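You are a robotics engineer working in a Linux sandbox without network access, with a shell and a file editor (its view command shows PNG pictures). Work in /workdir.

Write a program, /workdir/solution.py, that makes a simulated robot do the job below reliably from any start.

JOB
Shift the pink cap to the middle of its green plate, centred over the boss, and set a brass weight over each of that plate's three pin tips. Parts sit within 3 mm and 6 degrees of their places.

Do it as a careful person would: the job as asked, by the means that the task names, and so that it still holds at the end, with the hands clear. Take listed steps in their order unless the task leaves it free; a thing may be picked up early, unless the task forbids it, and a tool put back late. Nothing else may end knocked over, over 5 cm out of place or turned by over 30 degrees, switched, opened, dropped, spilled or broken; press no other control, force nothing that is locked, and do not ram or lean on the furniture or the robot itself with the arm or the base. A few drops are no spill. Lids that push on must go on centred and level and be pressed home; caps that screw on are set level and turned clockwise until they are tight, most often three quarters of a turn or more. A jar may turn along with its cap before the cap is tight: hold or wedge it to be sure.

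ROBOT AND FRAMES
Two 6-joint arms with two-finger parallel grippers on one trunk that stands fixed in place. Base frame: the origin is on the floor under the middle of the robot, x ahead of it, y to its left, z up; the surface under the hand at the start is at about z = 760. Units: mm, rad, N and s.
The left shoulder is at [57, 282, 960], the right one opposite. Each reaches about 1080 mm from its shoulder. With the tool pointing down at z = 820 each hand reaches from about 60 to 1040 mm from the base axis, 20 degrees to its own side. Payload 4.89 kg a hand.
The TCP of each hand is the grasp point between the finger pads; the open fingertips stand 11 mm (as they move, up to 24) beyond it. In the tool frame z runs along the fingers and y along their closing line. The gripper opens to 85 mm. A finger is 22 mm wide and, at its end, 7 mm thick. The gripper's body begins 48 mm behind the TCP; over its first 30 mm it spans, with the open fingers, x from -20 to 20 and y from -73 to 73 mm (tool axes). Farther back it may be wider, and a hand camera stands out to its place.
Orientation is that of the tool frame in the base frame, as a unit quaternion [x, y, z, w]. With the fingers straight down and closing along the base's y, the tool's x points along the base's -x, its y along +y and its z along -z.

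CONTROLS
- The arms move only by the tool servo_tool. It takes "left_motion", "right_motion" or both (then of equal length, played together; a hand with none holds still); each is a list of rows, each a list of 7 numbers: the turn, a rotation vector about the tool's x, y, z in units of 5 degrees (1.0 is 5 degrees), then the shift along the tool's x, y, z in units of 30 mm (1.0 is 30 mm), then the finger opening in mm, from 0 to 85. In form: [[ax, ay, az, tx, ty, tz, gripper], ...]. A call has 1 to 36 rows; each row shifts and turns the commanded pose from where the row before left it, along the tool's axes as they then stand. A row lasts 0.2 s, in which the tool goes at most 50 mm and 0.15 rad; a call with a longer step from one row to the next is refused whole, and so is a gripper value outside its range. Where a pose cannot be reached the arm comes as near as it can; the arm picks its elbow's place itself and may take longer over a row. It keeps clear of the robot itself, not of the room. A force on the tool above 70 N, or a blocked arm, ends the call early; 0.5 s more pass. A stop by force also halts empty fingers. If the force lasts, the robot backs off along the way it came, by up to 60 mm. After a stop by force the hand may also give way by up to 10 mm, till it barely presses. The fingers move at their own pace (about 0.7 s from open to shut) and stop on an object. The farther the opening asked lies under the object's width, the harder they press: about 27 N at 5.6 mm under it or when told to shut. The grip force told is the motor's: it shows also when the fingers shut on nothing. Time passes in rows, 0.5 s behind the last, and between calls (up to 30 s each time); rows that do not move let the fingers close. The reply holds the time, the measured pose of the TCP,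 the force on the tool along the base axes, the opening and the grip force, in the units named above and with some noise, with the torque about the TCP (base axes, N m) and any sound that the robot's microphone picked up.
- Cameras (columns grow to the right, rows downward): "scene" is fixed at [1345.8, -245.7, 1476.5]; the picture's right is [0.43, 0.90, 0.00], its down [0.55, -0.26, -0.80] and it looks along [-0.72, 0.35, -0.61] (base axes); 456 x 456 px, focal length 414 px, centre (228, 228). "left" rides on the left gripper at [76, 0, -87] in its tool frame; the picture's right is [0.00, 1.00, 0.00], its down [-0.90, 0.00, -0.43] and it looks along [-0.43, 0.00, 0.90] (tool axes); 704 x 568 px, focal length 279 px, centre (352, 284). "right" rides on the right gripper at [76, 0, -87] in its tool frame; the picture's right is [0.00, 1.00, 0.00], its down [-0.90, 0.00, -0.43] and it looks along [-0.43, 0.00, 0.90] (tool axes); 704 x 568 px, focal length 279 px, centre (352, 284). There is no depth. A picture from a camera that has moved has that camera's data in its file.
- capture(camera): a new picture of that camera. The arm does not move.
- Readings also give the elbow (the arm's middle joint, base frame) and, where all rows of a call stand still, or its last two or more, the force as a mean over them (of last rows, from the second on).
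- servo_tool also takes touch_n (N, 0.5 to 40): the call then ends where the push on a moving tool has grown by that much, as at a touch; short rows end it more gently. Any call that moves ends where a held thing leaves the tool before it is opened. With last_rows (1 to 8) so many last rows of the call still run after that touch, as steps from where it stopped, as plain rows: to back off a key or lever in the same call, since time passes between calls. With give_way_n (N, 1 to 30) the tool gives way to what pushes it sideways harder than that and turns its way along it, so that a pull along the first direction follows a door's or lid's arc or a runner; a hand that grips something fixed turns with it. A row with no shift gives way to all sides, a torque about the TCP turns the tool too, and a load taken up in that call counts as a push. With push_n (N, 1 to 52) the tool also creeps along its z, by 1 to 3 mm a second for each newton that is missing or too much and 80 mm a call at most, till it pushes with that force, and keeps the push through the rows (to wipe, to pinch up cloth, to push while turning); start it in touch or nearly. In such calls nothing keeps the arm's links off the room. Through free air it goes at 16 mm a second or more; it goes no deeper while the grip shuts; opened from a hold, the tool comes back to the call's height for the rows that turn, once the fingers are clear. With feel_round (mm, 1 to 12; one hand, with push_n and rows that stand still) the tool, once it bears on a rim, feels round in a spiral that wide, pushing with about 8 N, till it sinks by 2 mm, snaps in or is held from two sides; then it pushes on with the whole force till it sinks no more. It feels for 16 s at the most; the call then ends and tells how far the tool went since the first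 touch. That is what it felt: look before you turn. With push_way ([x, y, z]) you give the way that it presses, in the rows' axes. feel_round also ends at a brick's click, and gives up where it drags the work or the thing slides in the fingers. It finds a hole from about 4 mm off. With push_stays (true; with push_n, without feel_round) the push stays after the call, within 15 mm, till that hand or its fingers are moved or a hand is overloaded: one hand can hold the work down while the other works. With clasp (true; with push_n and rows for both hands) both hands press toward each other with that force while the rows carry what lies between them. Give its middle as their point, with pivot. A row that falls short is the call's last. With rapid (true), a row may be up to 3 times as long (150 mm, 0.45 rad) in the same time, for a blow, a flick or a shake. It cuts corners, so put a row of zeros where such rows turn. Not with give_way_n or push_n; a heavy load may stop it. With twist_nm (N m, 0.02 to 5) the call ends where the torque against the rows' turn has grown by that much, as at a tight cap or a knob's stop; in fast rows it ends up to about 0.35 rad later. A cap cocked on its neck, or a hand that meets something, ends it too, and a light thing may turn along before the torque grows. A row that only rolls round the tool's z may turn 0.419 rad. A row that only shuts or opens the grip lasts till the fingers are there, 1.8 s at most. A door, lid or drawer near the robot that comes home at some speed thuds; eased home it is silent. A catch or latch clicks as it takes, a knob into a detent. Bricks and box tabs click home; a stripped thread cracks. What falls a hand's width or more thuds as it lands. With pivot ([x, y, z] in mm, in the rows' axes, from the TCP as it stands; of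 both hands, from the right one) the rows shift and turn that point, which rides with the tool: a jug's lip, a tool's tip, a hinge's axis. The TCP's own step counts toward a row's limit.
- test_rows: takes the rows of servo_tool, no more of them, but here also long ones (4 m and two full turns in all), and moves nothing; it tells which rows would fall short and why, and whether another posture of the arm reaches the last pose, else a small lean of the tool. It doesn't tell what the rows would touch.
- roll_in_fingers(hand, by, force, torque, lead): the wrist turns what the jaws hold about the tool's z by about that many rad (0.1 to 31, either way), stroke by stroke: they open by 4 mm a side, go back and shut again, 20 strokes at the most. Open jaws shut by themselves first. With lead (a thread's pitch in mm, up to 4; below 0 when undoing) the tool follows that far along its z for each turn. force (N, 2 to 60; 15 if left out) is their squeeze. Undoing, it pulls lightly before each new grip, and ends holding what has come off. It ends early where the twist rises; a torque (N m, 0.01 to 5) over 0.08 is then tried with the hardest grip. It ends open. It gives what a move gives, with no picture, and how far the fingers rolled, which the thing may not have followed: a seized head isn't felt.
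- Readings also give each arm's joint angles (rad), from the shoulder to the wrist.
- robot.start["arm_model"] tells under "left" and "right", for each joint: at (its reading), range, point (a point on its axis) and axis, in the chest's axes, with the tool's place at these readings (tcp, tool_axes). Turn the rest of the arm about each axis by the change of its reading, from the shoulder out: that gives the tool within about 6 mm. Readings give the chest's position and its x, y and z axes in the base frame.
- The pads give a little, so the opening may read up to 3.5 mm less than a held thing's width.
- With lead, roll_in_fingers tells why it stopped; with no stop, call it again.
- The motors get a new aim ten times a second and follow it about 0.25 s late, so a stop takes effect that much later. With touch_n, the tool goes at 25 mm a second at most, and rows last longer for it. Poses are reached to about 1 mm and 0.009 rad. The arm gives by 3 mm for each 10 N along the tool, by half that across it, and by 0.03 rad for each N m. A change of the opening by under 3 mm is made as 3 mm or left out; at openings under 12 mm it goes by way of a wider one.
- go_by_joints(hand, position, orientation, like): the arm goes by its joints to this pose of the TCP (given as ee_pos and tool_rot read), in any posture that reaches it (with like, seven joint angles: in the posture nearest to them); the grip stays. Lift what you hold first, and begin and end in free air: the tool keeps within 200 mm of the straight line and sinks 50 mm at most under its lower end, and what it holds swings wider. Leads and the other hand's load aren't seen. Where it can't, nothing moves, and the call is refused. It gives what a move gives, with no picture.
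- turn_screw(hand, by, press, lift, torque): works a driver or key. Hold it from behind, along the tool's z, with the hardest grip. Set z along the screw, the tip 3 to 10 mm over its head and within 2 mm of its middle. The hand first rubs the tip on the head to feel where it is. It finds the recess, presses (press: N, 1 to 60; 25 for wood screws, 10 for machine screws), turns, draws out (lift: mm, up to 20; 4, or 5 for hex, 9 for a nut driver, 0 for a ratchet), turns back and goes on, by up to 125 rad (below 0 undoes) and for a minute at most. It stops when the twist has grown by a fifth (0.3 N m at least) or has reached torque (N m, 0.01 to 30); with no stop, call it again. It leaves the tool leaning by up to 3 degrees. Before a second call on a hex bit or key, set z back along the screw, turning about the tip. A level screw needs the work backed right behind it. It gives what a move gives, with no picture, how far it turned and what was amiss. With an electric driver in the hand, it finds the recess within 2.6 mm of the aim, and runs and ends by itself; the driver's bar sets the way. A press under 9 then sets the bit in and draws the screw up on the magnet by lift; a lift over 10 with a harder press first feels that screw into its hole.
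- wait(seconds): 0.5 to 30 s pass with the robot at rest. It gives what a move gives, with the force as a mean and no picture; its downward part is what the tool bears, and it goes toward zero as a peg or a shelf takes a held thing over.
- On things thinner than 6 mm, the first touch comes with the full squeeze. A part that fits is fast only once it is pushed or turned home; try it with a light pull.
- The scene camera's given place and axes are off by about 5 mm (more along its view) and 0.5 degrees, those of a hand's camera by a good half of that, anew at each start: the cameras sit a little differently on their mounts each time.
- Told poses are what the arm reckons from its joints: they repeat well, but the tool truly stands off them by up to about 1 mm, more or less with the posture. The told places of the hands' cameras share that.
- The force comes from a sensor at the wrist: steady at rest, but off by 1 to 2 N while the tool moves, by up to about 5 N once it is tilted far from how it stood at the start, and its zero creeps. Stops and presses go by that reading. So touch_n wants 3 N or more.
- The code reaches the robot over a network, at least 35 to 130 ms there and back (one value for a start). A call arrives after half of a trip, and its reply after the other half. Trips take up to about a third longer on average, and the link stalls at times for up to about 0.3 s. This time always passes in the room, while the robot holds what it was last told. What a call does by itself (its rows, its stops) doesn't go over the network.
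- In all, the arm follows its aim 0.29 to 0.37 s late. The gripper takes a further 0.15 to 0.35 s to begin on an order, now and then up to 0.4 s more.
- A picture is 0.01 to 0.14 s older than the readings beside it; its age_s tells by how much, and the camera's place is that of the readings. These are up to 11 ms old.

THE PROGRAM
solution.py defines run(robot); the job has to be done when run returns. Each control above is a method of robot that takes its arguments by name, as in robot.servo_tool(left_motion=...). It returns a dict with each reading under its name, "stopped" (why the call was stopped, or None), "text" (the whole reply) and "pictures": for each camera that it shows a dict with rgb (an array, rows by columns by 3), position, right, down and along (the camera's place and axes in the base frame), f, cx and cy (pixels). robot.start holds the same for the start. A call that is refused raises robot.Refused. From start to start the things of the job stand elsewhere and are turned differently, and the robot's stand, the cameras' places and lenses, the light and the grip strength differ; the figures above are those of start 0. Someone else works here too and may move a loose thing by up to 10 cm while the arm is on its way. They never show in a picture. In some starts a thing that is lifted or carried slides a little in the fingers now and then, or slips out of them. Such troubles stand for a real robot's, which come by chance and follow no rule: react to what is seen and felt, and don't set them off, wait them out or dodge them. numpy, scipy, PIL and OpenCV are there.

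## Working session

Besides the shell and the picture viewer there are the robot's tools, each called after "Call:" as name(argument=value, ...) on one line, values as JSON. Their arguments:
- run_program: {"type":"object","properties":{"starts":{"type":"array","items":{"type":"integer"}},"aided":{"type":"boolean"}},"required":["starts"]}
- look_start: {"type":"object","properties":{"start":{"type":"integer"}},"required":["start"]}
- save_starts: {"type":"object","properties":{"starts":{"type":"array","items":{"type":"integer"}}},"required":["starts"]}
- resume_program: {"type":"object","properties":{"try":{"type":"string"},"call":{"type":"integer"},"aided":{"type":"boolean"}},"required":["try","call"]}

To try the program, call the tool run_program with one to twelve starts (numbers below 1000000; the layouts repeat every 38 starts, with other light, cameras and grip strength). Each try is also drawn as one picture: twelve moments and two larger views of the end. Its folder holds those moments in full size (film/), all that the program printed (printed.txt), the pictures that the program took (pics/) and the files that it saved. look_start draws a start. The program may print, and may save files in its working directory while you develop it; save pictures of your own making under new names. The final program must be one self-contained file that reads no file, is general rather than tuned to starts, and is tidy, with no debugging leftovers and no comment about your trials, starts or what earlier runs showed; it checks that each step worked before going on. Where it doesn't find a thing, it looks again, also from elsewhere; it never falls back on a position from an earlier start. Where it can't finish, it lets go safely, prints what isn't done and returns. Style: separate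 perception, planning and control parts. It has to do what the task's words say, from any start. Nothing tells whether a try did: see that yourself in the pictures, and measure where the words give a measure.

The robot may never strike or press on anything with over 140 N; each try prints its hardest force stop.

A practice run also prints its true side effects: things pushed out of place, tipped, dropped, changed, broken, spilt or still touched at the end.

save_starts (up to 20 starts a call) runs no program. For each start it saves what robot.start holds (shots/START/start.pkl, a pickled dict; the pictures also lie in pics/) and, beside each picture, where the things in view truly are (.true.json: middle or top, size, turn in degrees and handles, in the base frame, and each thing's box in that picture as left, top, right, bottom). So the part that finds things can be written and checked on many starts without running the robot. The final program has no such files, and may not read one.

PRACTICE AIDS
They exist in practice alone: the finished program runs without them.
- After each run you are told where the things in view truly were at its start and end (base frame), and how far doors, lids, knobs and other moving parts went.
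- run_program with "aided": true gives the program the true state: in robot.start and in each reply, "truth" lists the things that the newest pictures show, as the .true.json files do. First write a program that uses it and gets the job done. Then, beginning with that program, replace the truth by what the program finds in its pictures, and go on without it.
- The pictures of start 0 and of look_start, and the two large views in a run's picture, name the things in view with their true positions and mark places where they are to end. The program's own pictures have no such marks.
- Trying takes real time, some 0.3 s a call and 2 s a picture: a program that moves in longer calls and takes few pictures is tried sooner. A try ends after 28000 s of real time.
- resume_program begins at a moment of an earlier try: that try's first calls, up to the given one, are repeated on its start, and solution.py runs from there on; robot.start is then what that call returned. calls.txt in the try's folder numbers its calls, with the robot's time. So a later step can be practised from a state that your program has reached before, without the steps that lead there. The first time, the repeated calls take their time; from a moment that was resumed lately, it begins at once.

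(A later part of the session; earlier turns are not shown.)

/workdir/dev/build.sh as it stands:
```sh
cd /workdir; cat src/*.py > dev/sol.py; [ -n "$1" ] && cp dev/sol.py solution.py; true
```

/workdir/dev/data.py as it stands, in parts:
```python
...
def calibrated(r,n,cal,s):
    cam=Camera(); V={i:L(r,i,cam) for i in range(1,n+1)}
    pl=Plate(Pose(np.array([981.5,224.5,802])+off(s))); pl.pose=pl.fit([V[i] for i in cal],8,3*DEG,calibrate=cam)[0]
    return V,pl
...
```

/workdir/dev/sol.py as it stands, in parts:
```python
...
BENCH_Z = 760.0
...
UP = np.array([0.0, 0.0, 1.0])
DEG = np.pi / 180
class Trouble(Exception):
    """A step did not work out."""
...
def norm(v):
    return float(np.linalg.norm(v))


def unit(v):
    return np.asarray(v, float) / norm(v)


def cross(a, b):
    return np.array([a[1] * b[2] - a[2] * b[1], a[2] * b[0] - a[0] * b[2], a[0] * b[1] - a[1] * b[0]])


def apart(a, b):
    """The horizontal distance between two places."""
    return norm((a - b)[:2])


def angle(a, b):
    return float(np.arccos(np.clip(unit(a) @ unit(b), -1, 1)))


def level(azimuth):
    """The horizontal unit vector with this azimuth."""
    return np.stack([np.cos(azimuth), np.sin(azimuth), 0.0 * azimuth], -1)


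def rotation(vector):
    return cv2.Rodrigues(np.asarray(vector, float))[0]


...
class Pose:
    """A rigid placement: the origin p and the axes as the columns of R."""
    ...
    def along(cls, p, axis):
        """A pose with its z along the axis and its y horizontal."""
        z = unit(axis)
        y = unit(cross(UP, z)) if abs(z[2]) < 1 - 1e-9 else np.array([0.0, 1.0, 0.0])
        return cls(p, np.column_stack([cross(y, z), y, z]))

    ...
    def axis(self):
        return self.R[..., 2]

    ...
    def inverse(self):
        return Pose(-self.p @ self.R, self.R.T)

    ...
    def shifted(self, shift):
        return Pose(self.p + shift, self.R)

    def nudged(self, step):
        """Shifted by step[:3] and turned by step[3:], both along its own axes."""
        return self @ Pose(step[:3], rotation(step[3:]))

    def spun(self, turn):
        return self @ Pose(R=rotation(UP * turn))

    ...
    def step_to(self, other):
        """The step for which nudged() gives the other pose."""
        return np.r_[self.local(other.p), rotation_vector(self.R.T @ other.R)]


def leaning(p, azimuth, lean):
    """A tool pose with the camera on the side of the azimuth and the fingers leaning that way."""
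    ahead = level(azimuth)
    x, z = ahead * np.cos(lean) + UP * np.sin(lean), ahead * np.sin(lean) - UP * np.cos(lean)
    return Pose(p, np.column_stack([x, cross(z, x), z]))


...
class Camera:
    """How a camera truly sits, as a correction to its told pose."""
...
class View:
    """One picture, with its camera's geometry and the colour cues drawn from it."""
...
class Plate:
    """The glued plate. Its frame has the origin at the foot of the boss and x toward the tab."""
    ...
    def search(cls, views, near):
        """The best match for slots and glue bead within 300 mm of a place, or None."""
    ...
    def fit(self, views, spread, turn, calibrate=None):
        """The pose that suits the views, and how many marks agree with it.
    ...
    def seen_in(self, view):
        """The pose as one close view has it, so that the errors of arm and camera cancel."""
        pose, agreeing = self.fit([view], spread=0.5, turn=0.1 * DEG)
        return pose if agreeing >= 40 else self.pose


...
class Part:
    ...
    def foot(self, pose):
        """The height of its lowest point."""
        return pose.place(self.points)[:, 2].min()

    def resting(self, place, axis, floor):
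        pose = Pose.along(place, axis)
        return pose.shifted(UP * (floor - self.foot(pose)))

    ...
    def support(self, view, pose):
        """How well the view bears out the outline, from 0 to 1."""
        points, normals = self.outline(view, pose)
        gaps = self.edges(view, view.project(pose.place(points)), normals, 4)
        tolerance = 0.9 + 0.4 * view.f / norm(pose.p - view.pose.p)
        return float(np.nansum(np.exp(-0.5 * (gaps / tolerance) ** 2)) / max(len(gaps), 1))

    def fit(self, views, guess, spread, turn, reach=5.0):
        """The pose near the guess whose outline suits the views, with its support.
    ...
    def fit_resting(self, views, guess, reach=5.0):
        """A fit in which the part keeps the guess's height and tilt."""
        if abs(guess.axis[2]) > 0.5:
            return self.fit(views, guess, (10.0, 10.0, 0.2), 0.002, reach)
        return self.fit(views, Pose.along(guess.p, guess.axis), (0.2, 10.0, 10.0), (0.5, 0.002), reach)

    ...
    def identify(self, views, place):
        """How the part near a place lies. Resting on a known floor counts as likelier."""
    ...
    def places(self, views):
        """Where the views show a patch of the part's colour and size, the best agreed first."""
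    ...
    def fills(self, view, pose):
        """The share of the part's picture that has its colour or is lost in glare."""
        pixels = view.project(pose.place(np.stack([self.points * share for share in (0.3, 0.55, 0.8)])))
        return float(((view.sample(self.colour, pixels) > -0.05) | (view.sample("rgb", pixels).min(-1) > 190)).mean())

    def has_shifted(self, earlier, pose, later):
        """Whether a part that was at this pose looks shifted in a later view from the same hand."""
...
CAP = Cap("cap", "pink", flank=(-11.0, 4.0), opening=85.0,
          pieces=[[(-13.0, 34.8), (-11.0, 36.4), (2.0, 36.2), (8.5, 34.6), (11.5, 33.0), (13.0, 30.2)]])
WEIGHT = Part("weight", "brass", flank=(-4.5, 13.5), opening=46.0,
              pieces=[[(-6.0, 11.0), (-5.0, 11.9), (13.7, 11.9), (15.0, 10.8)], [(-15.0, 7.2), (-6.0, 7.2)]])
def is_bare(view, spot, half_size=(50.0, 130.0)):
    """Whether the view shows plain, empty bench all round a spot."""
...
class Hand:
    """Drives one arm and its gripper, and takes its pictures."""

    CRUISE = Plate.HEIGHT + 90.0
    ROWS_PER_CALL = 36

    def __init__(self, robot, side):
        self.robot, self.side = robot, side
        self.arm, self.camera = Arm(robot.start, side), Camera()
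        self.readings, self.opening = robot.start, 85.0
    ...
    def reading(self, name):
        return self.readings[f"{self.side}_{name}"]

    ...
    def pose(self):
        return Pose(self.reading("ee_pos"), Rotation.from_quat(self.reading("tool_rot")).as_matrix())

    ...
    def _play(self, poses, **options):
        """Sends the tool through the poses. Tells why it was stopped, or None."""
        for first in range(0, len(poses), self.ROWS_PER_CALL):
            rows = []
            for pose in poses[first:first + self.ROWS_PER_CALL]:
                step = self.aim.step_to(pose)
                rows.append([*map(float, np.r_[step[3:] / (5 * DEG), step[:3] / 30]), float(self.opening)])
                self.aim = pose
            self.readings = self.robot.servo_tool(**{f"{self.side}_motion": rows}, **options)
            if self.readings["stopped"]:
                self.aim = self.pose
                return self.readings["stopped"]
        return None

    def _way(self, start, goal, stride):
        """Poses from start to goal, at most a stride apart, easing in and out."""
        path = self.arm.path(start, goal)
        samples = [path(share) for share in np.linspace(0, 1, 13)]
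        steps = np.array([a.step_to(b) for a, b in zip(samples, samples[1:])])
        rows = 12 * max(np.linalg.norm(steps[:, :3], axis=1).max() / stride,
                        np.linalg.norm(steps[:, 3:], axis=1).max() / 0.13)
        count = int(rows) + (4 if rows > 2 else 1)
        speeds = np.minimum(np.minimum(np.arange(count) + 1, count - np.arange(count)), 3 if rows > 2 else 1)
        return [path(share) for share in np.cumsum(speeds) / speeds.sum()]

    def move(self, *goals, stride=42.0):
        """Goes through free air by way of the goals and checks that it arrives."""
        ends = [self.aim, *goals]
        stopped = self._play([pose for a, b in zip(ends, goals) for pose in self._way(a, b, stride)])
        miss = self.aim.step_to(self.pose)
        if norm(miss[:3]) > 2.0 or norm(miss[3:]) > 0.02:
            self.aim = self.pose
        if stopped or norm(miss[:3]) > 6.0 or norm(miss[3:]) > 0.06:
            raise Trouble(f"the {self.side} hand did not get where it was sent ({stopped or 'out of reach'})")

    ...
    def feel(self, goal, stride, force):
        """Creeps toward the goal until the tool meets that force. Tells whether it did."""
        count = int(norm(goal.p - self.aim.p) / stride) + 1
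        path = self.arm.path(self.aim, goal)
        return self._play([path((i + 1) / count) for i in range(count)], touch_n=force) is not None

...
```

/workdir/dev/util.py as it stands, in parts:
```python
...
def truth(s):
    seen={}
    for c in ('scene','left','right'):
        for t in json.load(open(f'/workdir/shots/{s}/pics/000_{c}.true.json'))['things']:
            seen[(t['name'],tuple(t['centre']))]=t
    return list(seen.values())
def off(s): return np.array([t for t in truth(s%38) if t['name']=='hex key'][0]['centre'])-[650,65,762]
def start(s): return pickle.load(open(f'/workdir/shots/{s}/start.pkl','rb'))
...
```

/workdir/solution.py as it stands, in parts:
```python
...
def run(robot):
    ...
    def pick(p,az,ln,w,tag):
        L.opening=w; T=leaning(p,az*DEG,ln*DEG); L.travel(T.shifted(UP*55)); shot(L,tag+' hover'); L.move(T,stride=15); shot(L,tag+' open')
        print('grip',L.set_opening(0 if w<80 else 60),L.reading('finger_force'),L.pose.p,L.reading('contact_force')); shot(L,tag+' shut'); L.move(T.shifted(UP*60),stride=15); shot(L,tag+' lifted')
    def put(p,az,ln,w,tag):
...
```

```bash
cd /workdir; cat > src/c_planning.py <<'E'
# ======================================================================================
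# Planning
# ======================================================================================

CRUISE_Z = Plate.HEIGHT + 90.0
SPINS = Pose(R=np.array([rotation(UP * turn) for turn in np.arange(0, 360, 4) * DEG]))

Posture = namedtuple("Posture", "wrist angles joint slack")
Stance = namedtuple("Stance", "tool cost")
Move = namedtuple("Move", "arm part source pick target put cost")


class Arm:
    """One arm: a turning base, two links in an upright plane, and a wrist of three joints."""

    ROLL_LIMIT = 2.95

    def __init__(self, start, side):
        model, chest = start["arm_model"][side], np.array(start["chest position"])
        points, tcp = np.array(model["point"]) + chest, np.array(model["tcp"]) + chest
        normal, pointing = unit(model["axis"][1]), np.array(model["tool_axes"][2])
        self.side, self.base = side, points[0]
        self.span = norm(cross(points[3] - points[1], normal)) + norm(cross(points[4] - points[3], normal))
        self.hand = (tcp - points[5]) @ pointing
        wrist = tcp - pointing * self.hand
        self.link = abs((wrist - points[5]) @ unit(model["axis"][5]))
        self.offset = (wrist - self.base) @ normal

    def heading(self, place):
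        x, y, _ = (place - self.base).T
        return np.arctan2(y, x) - np.arcsin(np.clip(self.offset / np.hypot(x, y), -1, 1))

    def posture(self, tool):
        """The wrist's place and angles, the place of its first joint, and the reach to spare.

        The tool may be one pose or a stack of them.
        """
        x, y, z = np.moveaxis(tool.R, -1, 0)
        wrist = tool.p - z * self.hand
        heading = self.heading(wrist)
        ahead, normal = level(heading), level(heading + np.pi / 2)
        link = np.cross(z, normal)
        link /= np.linalg.norm(link, axis=-1, keepdims=True) + 1e-9
        angles = np.array([np.arctan2(link[..., 2], (link * ahead).sum(-1)),
                           np.arccos(np.clip((z * normal).sum(-1), -1, 1)),
                           np.arctan2((link * y).sum(-1), -(link * x).sum(-1))])
        joint = wrist - self.link * link
        slack = self.span - np.linalg.norm(joint - self.offset * normal - self.base, axis=-1)
        return Posture(wrist, angles, joint, slack)

    def allows(self, posture, spare=1.5):
        off_the_trunk = np.minimum(posture.wrist[..., 0], posture.joint[..., 0]) > self.base[0] + 150
        in_reach = (posture.slack > spare) & (posture.slack < 500)
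        return off_the_trunk & in_reach & (abs(posture.angles[2]) < self.ROLL_LIMIT)

    def path(self, start, goal):
        """A function from 0..1 to tool poses on the way, on which no wrist joint winds up."""
        step = start.step_to(goal)
        if norm(step[3:]) < 0.1 and norm(step[:3]) < 150:
            return lambda share: start.nudged(share * step)
        first, last = self.posture(start), self.posture(goal)

        def pose_at(share):
            wrist = first.wrist + share * (last.wrist - first.wrist)
            pitch, swing, roll = first.angles + share * (last.angles - first.angles)
            ahead = level(self.heading(wrist))
            normal, link = cross(UP, ahead), ahead * np.cos(pitch) + UP * np.sin(pitch)
            z = normal * np.cos(swing) + cross(normal, link) * np.sin(swing)
            p = np.r_[(wrist + z * self.hand)[:2], start.p[2] + share * (goal.p[2] - start.p[2])]
            return Pose(p, np.column_stack([-link, cross(link, z), z])).spun(roll)

        return pose_at

    def parked(self):
        """A pose high beside the robot, out of the other arm's way."""
        return leaning(self.base + [300.0, np.sign(self.base[1]) * 190.0, 140.0], np.pi, 0.0)

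    def viewpoint(self, mount, place, height=CRUISE_Z, aside=0.0, turn=30 * DEG, lean=30 * DEG):
        """A tool pose from which the camera sees a place clear of the fingers, or None.

        The camera is turned off the arm's heading by turn and stands beside the place by aside.
        """
        azimuth = self.heading(place) + np.sign(self.offset) * turn
        tool = leaning(UP * height, azimuth, lean)
        eye = tool @ mount
        sight = eye.R @ [0.0, -0.3, 1.0]
        spot = eye.p + sight * (place[2] - eye.p[2]) / sight[2]
        tool = tool.shifted(place - spot + level(azimuth + np.pi / 2) * aside)
        outward = level(self.heading(place))
        for shift in 0, -20, 20, -40, 40, -60, 60, -80, 80, -100, 100, -130, 130:
            if self.allows(self.posture(tool.shifted(outward * shift)), spare=20.0):
                return tool.shifted(outward * shift)
        return None


class Gripper:
    """The shape of a hand, in the tool frame."""

    PAD_WIDTH, PAD_LENGTH = 22.0, 37.0
    BULK = np.array([(0, y, -70, 22) for y in (-50, -25, 0, 25, 50)]
                    + [(76, y, -87, 12) for y in (-20, 0, 20)]
                    + [(55, 0, -100, 20), (-45, 0, -115, 25), (0, 0, -110, 45), (0, 0, -170, 48)], float)

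    @staticmethod
    def tip(opening):
        """How far the fingertips stand beyond the TCP: they move on an arc."""
        return np.sqrt(57.15 ** 2 - (opening / 2 - 5.2) ** 2) - 33.15

    @classmethod
    def balls(cls, part):
        """Balls (x, y, z, radius) that cover the hand while it opens and shuts on the part."""
        finger = [(0, 11, 0), (0, 11, 7.5), (9, 11, 8), (18, 11, 9), (28, 11, 12), (38, 14, 20), (50, 18, 28)]
        return np.r_[[(x * breadth, side * (opening / 2 + out), cls.tip(opening) - back, 0.0)
                      for opening, rows in ((part.opening, finger), (2 * part.radius, finger[:2]))
                      for back, breadth, out in rows for x in (-1, 0, 1) for side in (-1, 1)], cls.BULK]

    @classmethod
    def grasps(cls, part):
        """Every firm grasp across the part, as a Stance in its frame, the best first."""
        tip, flank = cls.tip(2 * part.radius), UP * np.arange(part.flank[0] + 0.25, part.flank[1], 0.5)[:, None]
        grasps = []
        for pitch in np.arange(-175, 181, 5) * DEG:
            for across in np.arange(-12, 12.1, 2):
                for depth in np.arange(0, 12.1, 2):
                    tool = leaning(flank.mean(0), 0.0, pitch) @ Pose((-across, 0.0, depth - tip))
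                    x, _, z = tool.local(flank).T
                    contact = 0.5 * ((abs(x) < cls.PAD_WIDTH / 2 - 0.5) & (z < tip - 0.5)).sum()
                    if contact >= 7.5:
                        grasps.append(Stance(tool, 0.3 * (np.ptp(part.flank) - contact)
                                             + 0.04 * abs(across) + 0.04 * (12 - depth)))
        return sorted(grasps, key=lambda grasp: grasp.cost)


class Surroundings:
    """What the hand has to keep off: the fixture, as it stands round the plate, and loose parts."""

    BLOCKS = [((-128, -111), (121, 115), 2.0),       # the plate with its glue bead
              ((115, 75), (198, 115), 3.0),          # its tab
              ((-128, 110), (121, 147), -3.0),       # the blocks that carry it
              ((-230, 315), (700, 375), 105.0)]      # the drawer's front

    def __init__(self, plate, loose=()):
        """Loose parts are given as (part, place of its middle)."""
        self.plate = plate
        self.posts = [(plate.pose.p, 7.0, plate.pose.p[2] + 13.0)]
        self.posts += [(pin, 5.0, pin[2] + Plate.PIN_HEIGHT) for pin in plate.pose.place(Plate.PINS)]
        self.posts += [(place, part.radius + 2.0, place[2] + part.half_height + 2.0) for part, place in loose]

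    def clearance(self, middles, radii, floor):
        """How far each ball stays off everything on its way down from above."""
        local = self.plate.pose.local(middles)
        clear = middles[..., 2] - floor
        for low, high, top in self.BLOCKS:
            beside = np.linalg.norm(local[..., :2] - np.clip(local[..., :2], low, high), axis=-1)
            clear = np.minimum(clear, np.maximum(np.where(beside > 0, beside, -np.inf), local[..., 2] - top))
        for place, radius, top in self.posts:
            beside = np.linalg.norm(middles[..., :2] - place[:2], axis=-1) - radius
            clear = np.minimum(clear, np.maximum(beside, middles[..., 2] - top))
        return clear - radii


class Planner:
    """Chooses arm, grasp and tool poses to bring one kind of part from one pose to another."""

    def __init__(self, part, arms):
        self.part, self.arms = part, arms
        self.grasps, self.balls = Gripper.grasps(part), Gripper.balls(part)

    def stance(self, arm, grasp, pose, surroundings):
        """The best tool pose for this grasp of the part at this pose, or None."""
        tools = pose @ SPINS @ grasp
        lean, skew = np.arccos(np.clip(-tools.axis[:, 2], -1, 1)), abs(tools.R[:, 2, 1])
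        usable = (lean < 57 * DEG) & (skew < 0.26)
        if not usable.any():
            return None
        posture = arm.posture(tools)
        usable &= arm.allows(posture) & arm.allows(arm.posture(tools.shifted(UP * (CRUISE_Z - tools.p[:, 2:]))))
        k = np.flatnonzero(usable)
        if not len(k):
            return None
        middles = np.concatenate([self.balls[:, :3] @ tools.R[k].transpose(0, 2, 1) + tools.p[k, None],
                                  posture.wrist[k, None], posture.joint[k, None]], 1)
        radii = np.r_[self.balls[:, 3], 62.0, 62.0]
        clear = surroundings.clearance(middles, radii, max(self.part.foot(pose), BENCH_Z - 4))
        least, bulk = clear.min(1), clear[:, radii > 0].min(1)
        roll = posture.angles[2, k] * np.sign(arm.offset)
        cost = (np.maximum(6 - least, 0) + 0.05 * np.maximum(12 - least, 0) + 0.02 * np.maximum(50 - bulk, 0)
                + 0.15 * np.maximum(25 - posture.slack[k], 0) + 6 * skew[k]
                + 0.6 * abs(lean[k] - 15 * DEG) + 0.15 * abs(roll - 2.6))
        cost[(least < 2.5) | (bulk < 8)] = np.inf
        best = cost.argmin()
        return Stance(Pose(tools.p[k[best]], tools.R[k[best]]), cost[best]) if np.isfinite(cost[best]) else None

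    def direct(self, source, target, surroundings):
        """The best move from source to target in one grasp, or None."""
        best = None
        for handicap, arm in enumerate(self.arms):
            for grasp in self.grasps:
                limit = (best.cost if best else np.inf) - grasp.cost - 1.5 * handicap
                if limit <= 0:
                    break
                put = self.stance(arm, grasp.tool, target, surroundings)
                pick = put and put.cost < limit and self.stance(arm, grasp.tool, source, surroundings)
                if pick and put.cost + pick.cost < limit:
                    cost = grasp.cost + put.cost + pick.cost + 1.5 * handicap
                    best = Move(arm, self.part, source, pick.tool, target, put.tool, cost)
        return best

    def rests(self, spot):
        """Poses in which the part can be left at a spot on the bench, the most useful first."""
        axes = (UP, level(90 * DEG), level(-90 * DEG), -UP)
        return [self.part.resting(spot, axis, BENCH_Z) for axis in axes]

    def by_way_of(self, spots, source, surroundings):
        """A move to one of the bare spots that makes the part more upright or easier to take."""
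        for kind in range(4):
            for spot in spots:
                move = self.direct(source, self.rests(spot)[kind], surroundings)
                if move:
                    return move
        return None


def aligned(tool, held, target):
    """The tool pose nearest to this one that has the held part exactly at the target."""
    now = tool @ held
    R = rotation(cross(now.axis, target.axis) / np.sinc(angle(now.axis, target.axis) / np.pi)) @ tool.R
    return Pose(target.p - R @ held.p, R)


E
cat > src/d_control.py <<'E'
# ======================================================================================
# Control
# ======================================================================================

class Hand:
    """Drives one arm and its gripper, and takes its pictures."""

    ROWS_PER_CALL = 36

    def __init__(self, robot, side):
        self.robot, self.side = robot, side
        self.arm, self.camera = Arm(robot.start, side), Camera()
        self.readings, self.opening = robot.start, 85.0
        self.aim = self.pose
        self.mount = self.aim.inverse() @ View(robot.start["pictures"][side], self.camera).told

    def reading(self, name):
        return self.readings[f"{self.side}_{name}"]

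    @property
    def pose(self):
        return Pose(self.reading("ee_pos"), Rotation.from_quat(self.reading("tool_rot")).as_matrix())

    def look(self):
        return View(self.robot.capture(camera=self.side)["pictures"][self.side], self.camera)

    def pose_in(self, view):
        """Where the tool was when it took this view."""
        return view.told @ self.mount.inverse()

    def _play(self, poses, **options):
        """Sends the tool through the poses. Tells why it was stopped, or None."""
        for first in range(0, len(poses), self.ROWS_PER_CALL):
            rows, aim = [], self.aim
            for pose in poses[first:first + self.ROWS_PER_CALL]:
                step, aim = aim.step_to(pose), pose
                rows.append([*np.r_[step[3:] / (5 * DEG), step[:3] / 30].tolist(), self.opening])
            try:
                self.readings = self.robot.servo_tool(**{f"{self.side}_motion": rows}, **options)
            except self.robot.Refused as refusal:
                raise Trouble(f"a move was refused: {refusal}") from refusal
            self.aim = self.pose if self.readings["stopped"] else aim
            if self.readings["stopped"]:
                return self.readings["stopped"]
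        return None

    def _way(self, start, goal, stride):
        """Poses from start to goal, at most a stride apart, easing in and out."""
        path = self.arm.path(start, goal)
        samples = [path(share) for share in np.linspace(0, 1, 13)]
        steps = np.array([a.step_to(b) for a, b in zip(samples, samples[1:])])
        rows = 12 * max(np.linalg.norm(steps[:, :3], axis=1).max() / stride,
                        np.linalg.norm(steps[:, 3:], axis=1).max() / 0.13)
        count = int(rows) + (4 if rows > 2 else 1)
        speeds = np.minimum(np.minimum(np.arange(count) + 1, count - np.arange(count)), 3 if rows > 2 else 1)
        return [path(share) for share in np.cumsum(speeds) / speeds.sum()]

    def move(self, *goals, stride=42.0):
        """Goes through free air by way of the goals, comes to rest and checks that it arrived."""
        poses = [pose for a, b in zip((self.aim, *goals), goals) for pose in self._way(a, b, stride)]
        stopped = self._play(poses + [goals[-1]] * 2)
        miss = self.aim.step_to(self.pose)
        if norm(miss[:3]) > 2.0 or norm(miss[3:]) > 0.02:
            self.aim = self.pose
        if stopped or norm(miss[:3]) > 6.0 or norm(miss[3:]) > 0.06:
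            raise Trouble(f"the {self.side} hand did not get where it was sent ({stopped or 'out of reach'})")

    def travel(self, goal):
        """Goes to the goal above everything that stands on the bench."""
        def lifted(pose):
            return [pose.shifted(UP * (CRUISE_Z - pose.p[2]))] if pose.p[2] < CRUISE_Z - 1 else []

        self.move(*lifted(self.aim), *lifted(goal), goal)

    def feel(self, goal, stride, force):
        """Creeps toward the goal until the tool meets that force. Tells whether it did."""
        count = int(norm(goal.p - self.aim.p) / stride) + 1
        path = self.arm.path(self.aim, goal)
        return self._play([path((i + 1) / count) for i in range(count)], touch_n=force) is not None

    def set_opening(self, opening):
        self.opening = float(opening)
        self._play([self.aim] * 4)

    def holds(self, part):
        return self.opening < 2 * part.radius and abs(self.reading("opening") - 2 * part.radius + 1) < 4


class Carry:
    """Carries out one planned move: takes the part, watches it in the fingers and sets it down."""

    TOUCH_N = 4.5

    def __init__(self, hand, move):
        self.hand, self.move, self.part = hand, move, move.part
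        self.held = self.reference = None

    def pick(self):
        hand, part, source, pick = self.hand, self.part, self.move.source, self.move.pick
        closing = pick.R[:, 1]
        rise = unit(UP - closing * closing[2])
        hand.opening = part.opening
        hand.travel(pick.shifted(rise * 50))
        if part.fills(hand.look(), source) < 0.8:
            raise Trouble(f"the {part.name} is no longer where it was seen")
        if hand.feel(pick, stride=5.0, force=8.0):
            raise Trouble(f"the fingers met something on their way down to the {part.name}")
        hand.set_opening(2 * part.radius - 8)
        if not hand.holds(part):
            raise Trouble(f"the fingers did not shut on the {part.name}")
        view = hand.look()
        tool = hand.pose_in(view)
        self._note(view, part.fit([view], tool @ self._between_pads(tool.inverse() @ source),
                                  (1.5, 1.5, 0.3) if abs(source.axis[2]) > 0.9 else 1.0, 0.004).pose)
        log("pick", part.name, "held", self.held.p, self.held.axis, "planned", (pick.inverse() @ source).p,
            "support", part.support(view, tool @ self.held), "opening", hand.reading("opening"))
        if part.fills(view, tool @ self.held) < 0.7:
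            raise Trouble(f"the {part.name} does not sit in the fingers as planned")
        hand.move(hand.aim.shifted(rise * 30), stride=15.0)

    @staticmethod
    def _between_pads(held):
        """Shut fingers centre a part and set its axis along their pads."""
        flat = np.array([1.0, 0.0, 1.0])
        z, y = unit(held.axis * flat), np.array([0.0, 1.0, 0.0])
        return Pose(held.p * flat, np.column_stack([cross(y, z), y, z]))

    def _note(self, view, pose):
        self.held, self.reference = self.hand.pose_in(view).inverse() @ pose, view

    def watch(self):
        """Takes a picture and follows the part if it has slid in the fingers."""
        hand, part = self.hand, self.part
        if not hand.holds(part):
            raise Trouble(f"the {part.name} slipped out of the fingers")
        view = hand.look()
        if part.has_shifted(self.reference, hand.pose_in(self.reference) @ self.held, view):
            guess = hand.pose_in(view) @ self._between_pads(self.held)
            pose = max((part.fit([view], guess.nudged([0, 0, 0, 0, turn, 0]), (4.0, 0.3, 4.0), (0.005, 0.1), 8.0)
                        for turn in (0.0, -0.25, 0.25)), key=lambda sighting: sighting.score).pose
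            log("shifted", part.name, guess.step_to(pose), part.support(view, guess), part.support(view, pose))
            self._note(view, pose)
        return view

    def put(self, plate=None):
        """Sets the part down at its target, which is taken relative to the plate if one is given."""
        hand, part, target = self.hand, self.part, self.move.target
        hand.travel(aligned(self.move.put, self.held, target).shifted(UP * 22))
        for _ in range(4):
            view = self.watch()
            if plate:
                target = plate.seen_in(view) @ plate.pose.inverse() @ self.move.target
            tool = aligned(hand.aim, self.held, target)
            hand.move(tool.shifted(UP * 9), stride=10.0)
            touched = hand.feel(tool.shifted(UP * -5), stride=1.2, force=self.TOUCH_N)
            gap = (hand.pose @ self.held).p - target.p
            log("put", part.name, touched, gap, hand.reading("contact_force"), "slack", hand.arm.posture(tool).slack)
            if touched and gap[2] < 3.3:
                return self.release()
            hand.move(tool.shifted(UP * 22), stride=10.0)
        raise Trouble(f"the {part.name} does not come to rest at its place")

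    def release(self):
        self.hand.set_opening(self.part.opening)
        self.hand.move(self.hand.aim.shifted(UP * 40), stride=12.0)

    def give_up(self):
        """Takes a part that is still held back to where it came from, and lets go."""
        hand = self.hand
        if self.held is not None and hand.holds(self.part) and apart(hand.aim.p, self.move.pick.p) > 5:
            hand.travel(self.move.pick.shifted(UP * 25))
        if self.held is not None and hand.holds(self.part):
            hand.feel(self.move.pick.shifted(UP * -10), stride=2.0, force=self.TOUCH_N)
        self.release()


E
cat > src/e_job.py <<'E'
# ======================================================================================
# The job
# ======================================================================================

Goal = namedtuple("Goal", "name part place")

GOALS = [Goal("the cap over the boss", CAP, np.zeros(3)),
         Goal("a weight over the far corner pin", WEIGHT, Plate.PINS[0]),
         Goal("a weight over the pin of the far side", WEIGHT, Plate.PINS[1]),
         Goal("a weight over the near corner pin", WEIGHT, Plate.PINS[2])]


class Job:
    """Looks, plans and acts in turn until every goal is seen to be met."""

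    ROUNDS = 22
    TOLERANCE = 1.8
    LOOKOUTS = [(560.0, -50.0), (850.0, 150.0), (560.0, 300.0), (820.0, -200.0), (520.0, -350.0), (950.0, 350.0)]

    def __init__(self, robot):
        self.robot = robot
        self.hands = {side: Hand(robot, side) for side in ("left", "right")}
        self.cameras = {"scene": Camera(), **{side: hand.camera for side, hand in self.hands.items()}}
        self.hand, self.calibrated, self.plate = None, set(), None
        self.planners = {part: Planner(part, []) for part in (CAP, WEIGHT)}
        views = [View(picture, self.cameras[name]) for name, picture in robot.start["pictures"].items()]
        self.clues = {part: part.places(views) for part in (CAP, WEIGHT)}
        self.open_goals = list(GOALS)

    def do(self):
        for _ in range(self.ROUNDS):
            try:
                if self.plate is None:
                    self.find_plate()
                self.advance(self.open_goals[0])
            except Trouble as trouble:
                print(f"Trying again: {trouble}.")
            if not self.open_goals:
                return

    def finish(self):
        """Takes the hands clear and tells what is left undone."""
        for hand in self.hands.values():
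            try:
                hand.travel(hand.arm.parked())
            except Trouble as trouble:
                print(f"Not cleared: {trouble}.")
        for goal in self.open_goals:
            print(f"Not done: {goal.name}.")
        if not self.open_goals:
            print("Done: the cap and the three weights are seen in their places.")

    # ---- Looking ---------------------------------------------------------------------

    def use(self, hand):
        """Makes this the working hand; the other one gets out of its way."""
        if hand is not self.hand:
            other = next(other for other in self.hands.values() if other is not hand)
            other.travel(other.arm.parked())
            self.hand = hand
        if self.plate and hand not in self.calibrated:
            self.calibrate(hand)

    def views_of(self, place, *outlooks):
        """Pictures of a place, one for each outlook, by a hand that can take them."""
        for hand in sorted(self.hands.values(), key=lambda hand: hand is not self.hand):
            tools = [hand.arm.viewpoint(hand.mount, place, **outlook) for outlook in outlooks]
            if all(tools):
                self.use(hand)
                return [self.view_from(tool) for tool in tools]
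        return []

    def view_from(self, tool):
        self.hand.travel(tool)
        return self.hand.look()

    def survey(self, place):
        """Wide views of a place: from a hand high above it and from the fixed camera."""
        views = self.views_of(np.r_[place[:2], BENCH_Z], dict(height=1000.0))
        return views + [View(self.robot.capture(camera="scene")["pictures"]["scene"], self.cameras["scene"])]

    def find_plate(self):
        for place in self.clues[CAP][:1] + self.LOOKOUTS:
            views = self.survey(place)
            self.plate = Plate.search(views[:1], place)
            if self.plate:
                return self.calibrate(self.hand)
        raise Trouble("the glued plate is not to be seen")

    def calibrate(self, hand):
        """Finds how the hand's camera sits, from views of the plate at several turns and leans."""
        outlooks = [(30, 50), (30, 15), (100, 10), (165, -15)]
        tools = [hand.arm.viewpoint(hand.mount, self.plate.pose.p, turn=turn * DEG, lean=lean * DEG)
                 for turn, lean in outlooks]
        views = [self.view_from(tool) for tool in tools if tool]
        guess = Plate(Pose(np.r_[self.plate.pose.p[:2], Plate.HEIGHT], self.plate.pose.R))
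        pose, agreeing = guess.fit(views, spread=8.0, turn=3 * DEG, calibrate=hand.camera)
        log("calibrated", hand.side, len(views), pose.p, agreeing, hand.camera.correction.p)
        if agreeing < 300:
            self.plate, hand.camera.correction = None, Pose()
            raise Trouble("the plate does not look the same from all sides")
        if not self.calibrated:
            self.plate.pose = pose
        self.calibrated.add(hand)

    def target(self, goal):
        return self.plate.pose @ Pose(goal.place + UP * goal.part.half_height)

    def settled(self):
        """The parts that are in their places, as (part, place)."""
        return [(goal.part, self.target(goal).p) for goal in GOALS if goal not in self.open_goals]

    def loose(self, part, places):
        return [place for place in places
                if all(apart(place, other) > part.radius for kind, other in self.settled() if kind is part)]

    def inspect(self, part, place):
        """Looks closely at a place. Gives the pose of the part there, or None, and the views."""
        views = self.views_of(place, dict(aside=120.0), dict(aside=-120.0))
        for third_look in False, True:
            if third_look:
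                views += self.views_of(place, dict(lean=5 * DEG, turn=60 * DEG))
            nearby = sorted(self.loose(part, part.places(views)), key=lambda other: apart(other, place))
            nearby = [other for other in nearby if apart(other, place) < 130]
            for other in nearby[:3]:
                sighting = part.identify(views, other)
                log("inspect", part.name, place, other, sighting.pose.p, sighting.pose.axis, sighting.score)
                if sighting.score > 0.62:
                    return sighting.pose, views
            if not nearby:
                break
        return None, views

    def find(self, part):
        """A loose part of this kind and the views that show it. It looks all over if need be."""
        lookouts = list(self.LOOKOUTS)
        ruled_out = []
        while True:
            for place in self.loose(part, self.clues[part])[:4]:
                if all(apart(place, other) > 25 for other in ruled_out):
                    pose, views = self.inspect(part, place)
                    if pose:
                        return pose, views
                    ruled_out.append(place)
            if not lookouts:
                raise Trouble(f"no loose {part.name} is to be seen")
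            self.clues[part] = part.places(self.survey(lookouts.pop(0)))

    def bare_spots(self):
        """Empty places on the bench in front of the plate."""
        spots = [self.plate.pose.place([x, y, BENCH_Z - Plate.HEIGHT]) for x in (-440, -490) for y in (0, -70, 70, -140, 140)]
        views = self.views_of(spots[0], dict(height=1000.0, lean=20 * DEG))
        return [spot for spot in spots if any(is_bare(view, spot) for view in views)][:3]

    def audit(self, goal):
        """Looks at the plate and notes which goals are met, the given one with most care."""
        place = (self.target(goal).p + self.plate.pose.p) / 2
        views = self.views_of(place, dict(aside=110.0, height=910.0), dict(aside=-110.0, height=910.0))
        wrong = [other for other in GOALS if (other is goal or other not in self.open_goals) and not self.is_met(other, views)]
        for other in list(wrong):
            if self.is_met(other, self.views_of(self.target(other).p, dict(aside=70.0), dict(aside=-70.0, lean=15 * DEG))):
                wrong.remove(other)
            else:
                self.clues[other.part].insert(0, self.target(other).p)
        self.open_goals = [other for other in GOALS if other in wrong or (other in self.open_goals and other is not goal)]

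    def is_met(self, goal, views):
        target = self.target(goal)
        sighting = goal.part.fit_resting(views, target)
        log("audit", goal.name, sighting.pose.p - target.p, sighting.score)
        return sighting.score > 0.5 and apart(sighting.pose.p, target.p) < self.TOLERANCE

    # ---- Acting ----------------------------------------------------------------------

    def advance(self, goal):
        """One move toward the goal: to the goal itself, or to a spot from which that is easier."""
        part, planner, target = goal.part, self.planners[goal.part], self.target(goal)
        source, views = self.find(part)
        self.clues[part] = [source.p] + [place for place in self.clues[part] if apart(place, source.p) > 25]
        others = [(kind, place) for kind in (CAP, WEIGHT) for place in self.loose(kind, kind.places(views))
                  if apart(place, source.p) > part.radius + kind.radius - 4]
        surroundings = Surroundings(self.plate, others + self.settled())
        planner.arms = sorted((hand.arm for hand in self.hands.values()), key=lambda arm: arm is not self.hand.arm)
        move = planner.direct(source, target, surroundings) or planner.by_way_of(self.bare_spots(), source, surroundings)
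        if move is None:
            raise Trouble(f"there is no way to take the {part.name}")
        log("move", move.arm.side, move.cost, move.target.p, move.target.axis, "pick", move.pick.p, move.pick.axis, move.pick.R[:, 0], "put", move.put.p, move.put.axis, move.put.R[:, 0])
        self.use(self.hands[move.arm.side])
        carry = Carry(self.hand, move)
        try:
            carry.pick()
            carry.put(self.plate if move.target is target else None)
        except Trouble:
            carry.give_up()
            raise
        if move.target is target:
            del self.clues[part][0]
            self.audit(goal)
        else:
            self.clues[part][0] = move.target.p


def run(robot):
    job = Job(robot)
    try:
        job.do()
    finally:
        job.finish()
E
cat > dev/log.py <<'E'


np.set_printoptions(suppress=True, precision=2, linewidth=200)


def log(*words):
    print(*(round(float(w), 2) if isinstance(w, (float, np.floating)) else w for w in words))
E
echo 'cd /workdir; cat src/*.py dev/log.py > dev/sol.py; [ -n "$1" ] && cp dev/sol.py solution.py; true' > dev/build.sh; sh dev/build.sh; cd dev; cat > t9.py <<'E'
from util import *
import sys
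P={p:Planner(p,[]) for p in (CAP,WEIGHT)}; print([len(x.grasps) for x in P.values()])
def d(T): return (round(np.degrees(np.arctan2(T.R[1,0],T.R[0,0]))),round(np.degrees(np.arcsin(T.R[2,0]))))
for s in map(int,sys.argv[1:]):
    st=start(s); arms=[Arm(st,h) for h in ('left','right')]; pl=Plate(Pose(np.array([981.5,224.5,802])+off(s)))
    ws=[np.array(t['centre']) for t in truth(s) if t['name']=='brass weight']; cap=[t for t in truth(s) if t['name']=='pink cap'][0]
    done=[]; print(s,off(s),cap['centre'],cap['tilt'])
    for g,src in zip(GOALS,[Pose.along(cap['centre'],UP if cap['tilt']<90 else -UP)]+[Pose(w) for w in ws]):
        p=P[g.part]; p.arms=arms; tg=pl.pose@Pose(g.place+UP*g.part.half_height)
        S=Surroundings(pl,done+[(WEIGHT,w) for w in ws if apart(w,src.p)>1])
        for k in range(3):
            t=time.time(); m=p.direct(src,tg,S) or p.by_way_of([pl.pose.place([-440,y,-42]) for y in (0,-70,70)],src,S)
            if not m: print('   none'); break
            print('  ',g.part.name,m.arm.side,round(m.cost,1),m.target.axis,d(m.pick),d(m.put),(m.put.inverse()@m.target).p,m.put.p-m.target.p,'slack',round(m.arm.posture(m.put).slack),round(time.time()-t,1))
            if m.target is tg: break
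            src=m.target
        done.append((g.part,tg.p))
E
python t9.py 1 2 8 13 36 24
```

```text
[4612, 5402]
1 [-100.   50.    0.] [789.0, 224.0, 817.0] 0
   cap left 3.6 [0. 0. 1.] (-60, 0) (-32, 0) [0.   0.   9.23] [0.   0.   9.23] slack 86 3.7
   weight left 0.8 [0. 0. 1.] (-64, 15) (-36, 15) [-5.16  0.   17.95] [ 0.28 -0.2  18.68] slack 29 0.6
   weight left 0.7 [0. 0. 1.] (-56, 15) (-28, 15) [-5.16  0.   17.95] [ 0.3  -0.16 18.68] slack 52 0.7
   weight left 0.8 [0. 0. 1.] (-64, -5) (-40, -5) [ 0.39  0.   18.09] [ 0.91 -0.76 18.05] slack 150 1.5
2 [  0. -50.   0.] [872.0, 162.0, 817.0] 1
   cap left 4.0 [0. 0. 1.] (-40, 20) (-36, 20) [-8.8   0.    9.44] [ 4.08 -2.96 11.88] slack 39 2.1
   weight left 4.0 [0. 0. 1.] (-68, 55) (-28, 55) [-7.69  0.   20.19] [-10.71   5.69  17.87] slack 18 1.0
   weight left 2.0 [0. 0. 1.] (-72, 40) (-20, 40) [-6.89  0.   19.05] [-6.55  2.38 19.03] slack 24 0.7
   weight left 0.8 [0. 0. 1.] (-68, 5) (-44, 5) [-0.39  0.   18.09] [-0.85  0.82 18.05] slack 65 1.2
8 [   0. -150.    0.] [861.0, 49.0, 816.0] 2
   cap left 4.3 [0. 0. 1.] (-48, 25) (-40, 25) [-8.52  0.    9.56] [ 2.82 -2.37 12.27] slack 27 2.1
   weight right 9.6 [0. 0. 1.] (76, 55) (32, 55) [-3.69 -0.   24.19] [-15.01  -9.38  16.89] slack 2 0.9
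   weight left 3.4 [0. 0. 1.] (-84, 55) (-28, 55) [-7.69  0.   20.19] [-10.71   5.69  17.87] slack 23 0.9
   weight left 0.8 [0. 0. 1.] (-72, 15) (-48, 15) [-5.16  0.   17.95] [ 0.23 -0.25 18.68] slack 60 0.8
13 [   0. -100.    0.] [789.0, -37.0, 771.0] 172
   cap left 1.6 [0. 1. 0.] (-48, 50) (-90, -40) [-6.68  0.   10.98] [  0.   -12.18   4.12] slack 250 27.7
   cap left 5.3 [0. 0. 1.] (-90, 50) (-144, -40) [ 7.75  0.   10.05] [-0.42 -0.31 12.68] slack 32 2.1
   weight left 6.9 [0. 0. 1.] (-72, 55) (-32, 55) [-5.69  0.   22.19] [-12.65   7.9   17.38] slack 3 1.0
   weight left 2.4 [0. 0. 1.] (-56, 50) (-32, 50) [-7.45  0.   20.5 ] [-9.26  5.78 18.88] slack 28 0.7
   weight left 0.8 [0. 0. 1.] (-72, 5) (-48, 5) [-0.39  0.   18.09] [-0.79  0.88 18.05] slack 44 1.0
36 [-100.    0.    0.] [797.0, 42.0, 773.0] 180
   cap left 2.2 [0. 1. 0.] (80, 45) (-90, -45) [-6.47  0.   11.21] [  0.   -12.5    3.35] slack 382 26.0
   cap right 6.3 [0. 0. 1.] (90, -35) (64, 55) [-7.13  0.   10.72] [-2.06 -4.22 11.99] slack 26 4.1
   weight left 1.0 [0. 0. 1.] (-68, 20) (-40, 20) [-7.54 -0.   17.83] [ 0.75 -0.63 19.34] slack 31 0.7
   weight left 0.8 [0. 0. 1.] (-68, 15) (-32, 15) [-5.16  0.   17.95] [ 0.29 -0.18 18.68] slack 43 0.7
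   weight left 0.7 [0. 0. 1.] (-64, 5) (-44, 5) [-0.39  0.   18.09] [-0.85  0.82 18.05] slack 177 1.6
24 [50.  0.  0.] [910.0, 254.0, 816.0] 2
   cap left 4.4 [0. 0. 1.] (-32, 30) (-36, 30) [-8.25  0.    9.7 ] [ 1.86 -1.35 12.53] slack 33 1.7
   weight left 0.7 [0. 0. 1.] (-60, -10) (-40, -10) [ 0.78  0.   18.04] [ 1.81 -1.52 17.9 ] slack 315 2.6
   weight left 0.6 [0. 0. 1.] (-36, 15) (-36, 15) [-1.16  0.   17.95] [-2.85  2.07 17.64] slack 427 2.3
   weight left 0.6 [0. 0. 1.] (-36, 15) (-36, 15) [-1.16  0.   17.95] [-2.85  2.07 17.64] slack 427 2.3
   weight left 5.8 [0. 0. 1.] (-56, 50) (-16, 50) [-5.45  0.   20.5 ] [-11.73   3.36  17.35] slack 6 1.1
   weight left 0.8 [0. 0. 1.] (-60, 5) (-40, 5) [-0.39  0.   18.09] [-0.91  0.76 18.05] slack 36 1.0
```

```bash
cd /workdir; python - <<'E'
s=open('src/c_planning.py').read()
s=s.replace('''        best = None
        for handicap, arm in enumerate(self.arms):
            for grasp in self.grasps:
''','''        best, grasps = None, [grasp for grasp in self.grasps if self._from_above(grasp.tool, source, target)]
        for handicap, arm in enumerate(self.arms):
            for grasp in grasps:
''')
s=s.replace('''    def direct(self''','''    def _from_above(self, grasp, *poses):
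        """Whether the grasp can come from far enough above with the part at each of the poses."""
        return all(abs(np.arccos(-grasp.axis[2]) - np.arccos(np.clip(pose.axis[2], -1, 1))) < self.MOST_LEAN for pose in poses)

    def direct(self''')
s=s.replace("(lean < 57 * DEG)","(lean < self.MOST_LEAN)")
s=s.replace('''    def __init__(self, part, arms):''','''    MOST_LEAN = 57 * DEG

    def __init__(self, part, arms):''')
s=s.replace('''        for pitch in np.arange(-175, 181, 5) * DEG:
            for across in np.arange(-12, 12.1, 2):
                for depth in np.arange(0, 12.1, 2):
                    tool = leaning(flank.mean(0), 0.0, pitch) @ Pose((-across, 0.0, depth - tip))
''','''        for pitch in np.arange(-175, 181, 5) * DEG:
            centred = leaning(flank.mean(0), 0.0, pitch)
            for across in (-10, -7, -4, 0, 4, 7, 10):
                for depth in (0, 2, 4, 7, 11):
                    tool = centred @ Pose((-across, 0.0, depth - tip))
''').replace("0.04 * (12 - depth)","0.04 * (11 - depth)")
open('src/c_planning.py','w').write(s)
E
sh dev/build.sh 1; cd dev; python t9.py 1 8 13 36
```

```text
[1900, 2198]
1 [-100.   50.    0.] [789.0, 224.0, 817.0] 0
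   cap left 3.6 [0. 0. 1.] (-60, 0) (-32, 0) [0.   0.   9.23] [0.   0.   9.23] slack 86 1.5
   weight left 1.0 [0. 0. 1.] (-68, 15) (-36, 15) [-8.16  0.   16.95] [ 2.83 -2.06 18.49] slack 26 0.2
   weight left 1.0 [0. 0. 1.] (-56, 15) (-28, 15) [-8.16  0.   16.95] [ 3.09 -1.64 18.49] slack 49 0.3
   weight left 0.8 [0. 0. 1.] (-60, 0) (-40, 0) [ 0.    0.   17.11] [ 0.    0.   17.11] slack 173 0.4
8 [   0. -150.    0.] [861.0, 49.0, 816.0] 2
   cap left 4.3 [0. 0. 1.] (-48, 25) (-40, 25) [-8.52  0.    9.56] [ 2.82 -2.37 12.27] slack 27 0.8
   weight right 9.6 [0. 0. 1.] (76, 55) (32, 55) [-3.69 -0.   24.19] [-15.01  -9.38  16.89] slack 2 0.4
   weight left 3.5 [0. 0. 1.] (-84, 55) (-28, 55) [-7.69  0.   19.19] [-9.98  5.31 17.3 ] slack 22 0.3
   weight left 1.0 [0. 0. 1.] (-72, 10) (-52, 10) [-7.78  0.   17.04] [ 2.9  -3.71 18.13] slack 36 0.3
13 [   0. -100.    0.] [789.0, -37.0, 771.0] 172
   cap left 1.6 [0. 1. 0.] (-48, 50) (-90, -40) [-6.68  0.    9.98] [  0.   -11.53   3.35] slack 250 0.3
   cap left 5.3 [0. 0. 1.] (-90, 50) (-144, -40) [ 7.75  0.   10.05] [-0.42 -0.31 12.68] slack 32 0.4
   weight left 7.0 [0. 0. 1.] (-72, 55) (-32, 55) [-7.69  0.   22.19] [-11.67   7.29  19.02] slack 2 0.4
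   weight left 2.4 [0. 0. 1.] (-56, 50) (-32, 50) [-7.45  0.   19.5 ] [-8.61  5.38 18.24] slack 27 0.2
   weight left 1.0 [0. 0. 1.] (-72, 10) (-48, 10) [-7.78  0.   17.04] [ 3.15 -3.5  18.13] slack 59 0.4
36 [-100.    0.    0.] [797.0, 42.0, 773.0] 180
   cap left 2.1 [0. 1. 0.] (80, 45) (-90, -45) [-6.47  0.   10.21] [  0.   -11.8    2.64] slack 382 0.5
   cap right 6.3 [0. 0. 1.] (90, -35) (64, 55) [-7.13  0.   10.72] [-2.06 -4.22 11.99] slack 26 0.6
   weight left 1.2 [0. 0. 1.] (-68, 20) (-40, 20) [-8.54  0.   16.83] [ 1.74 -1.46 18.74] slack 30 0.2
   weight left 1.0 [0. 0. 1.] (-68, 15) (-32, 15) [-8.16  0.   16.95] [ 2.97 -1.85 18.49] slack 40 0.3
   weight left 0.8 [0. 0. 1.] (-64, 0) (-44, 0) [ 0.    0.   17.11] [ 0.    0.   17.11] slack 155 0.5
```

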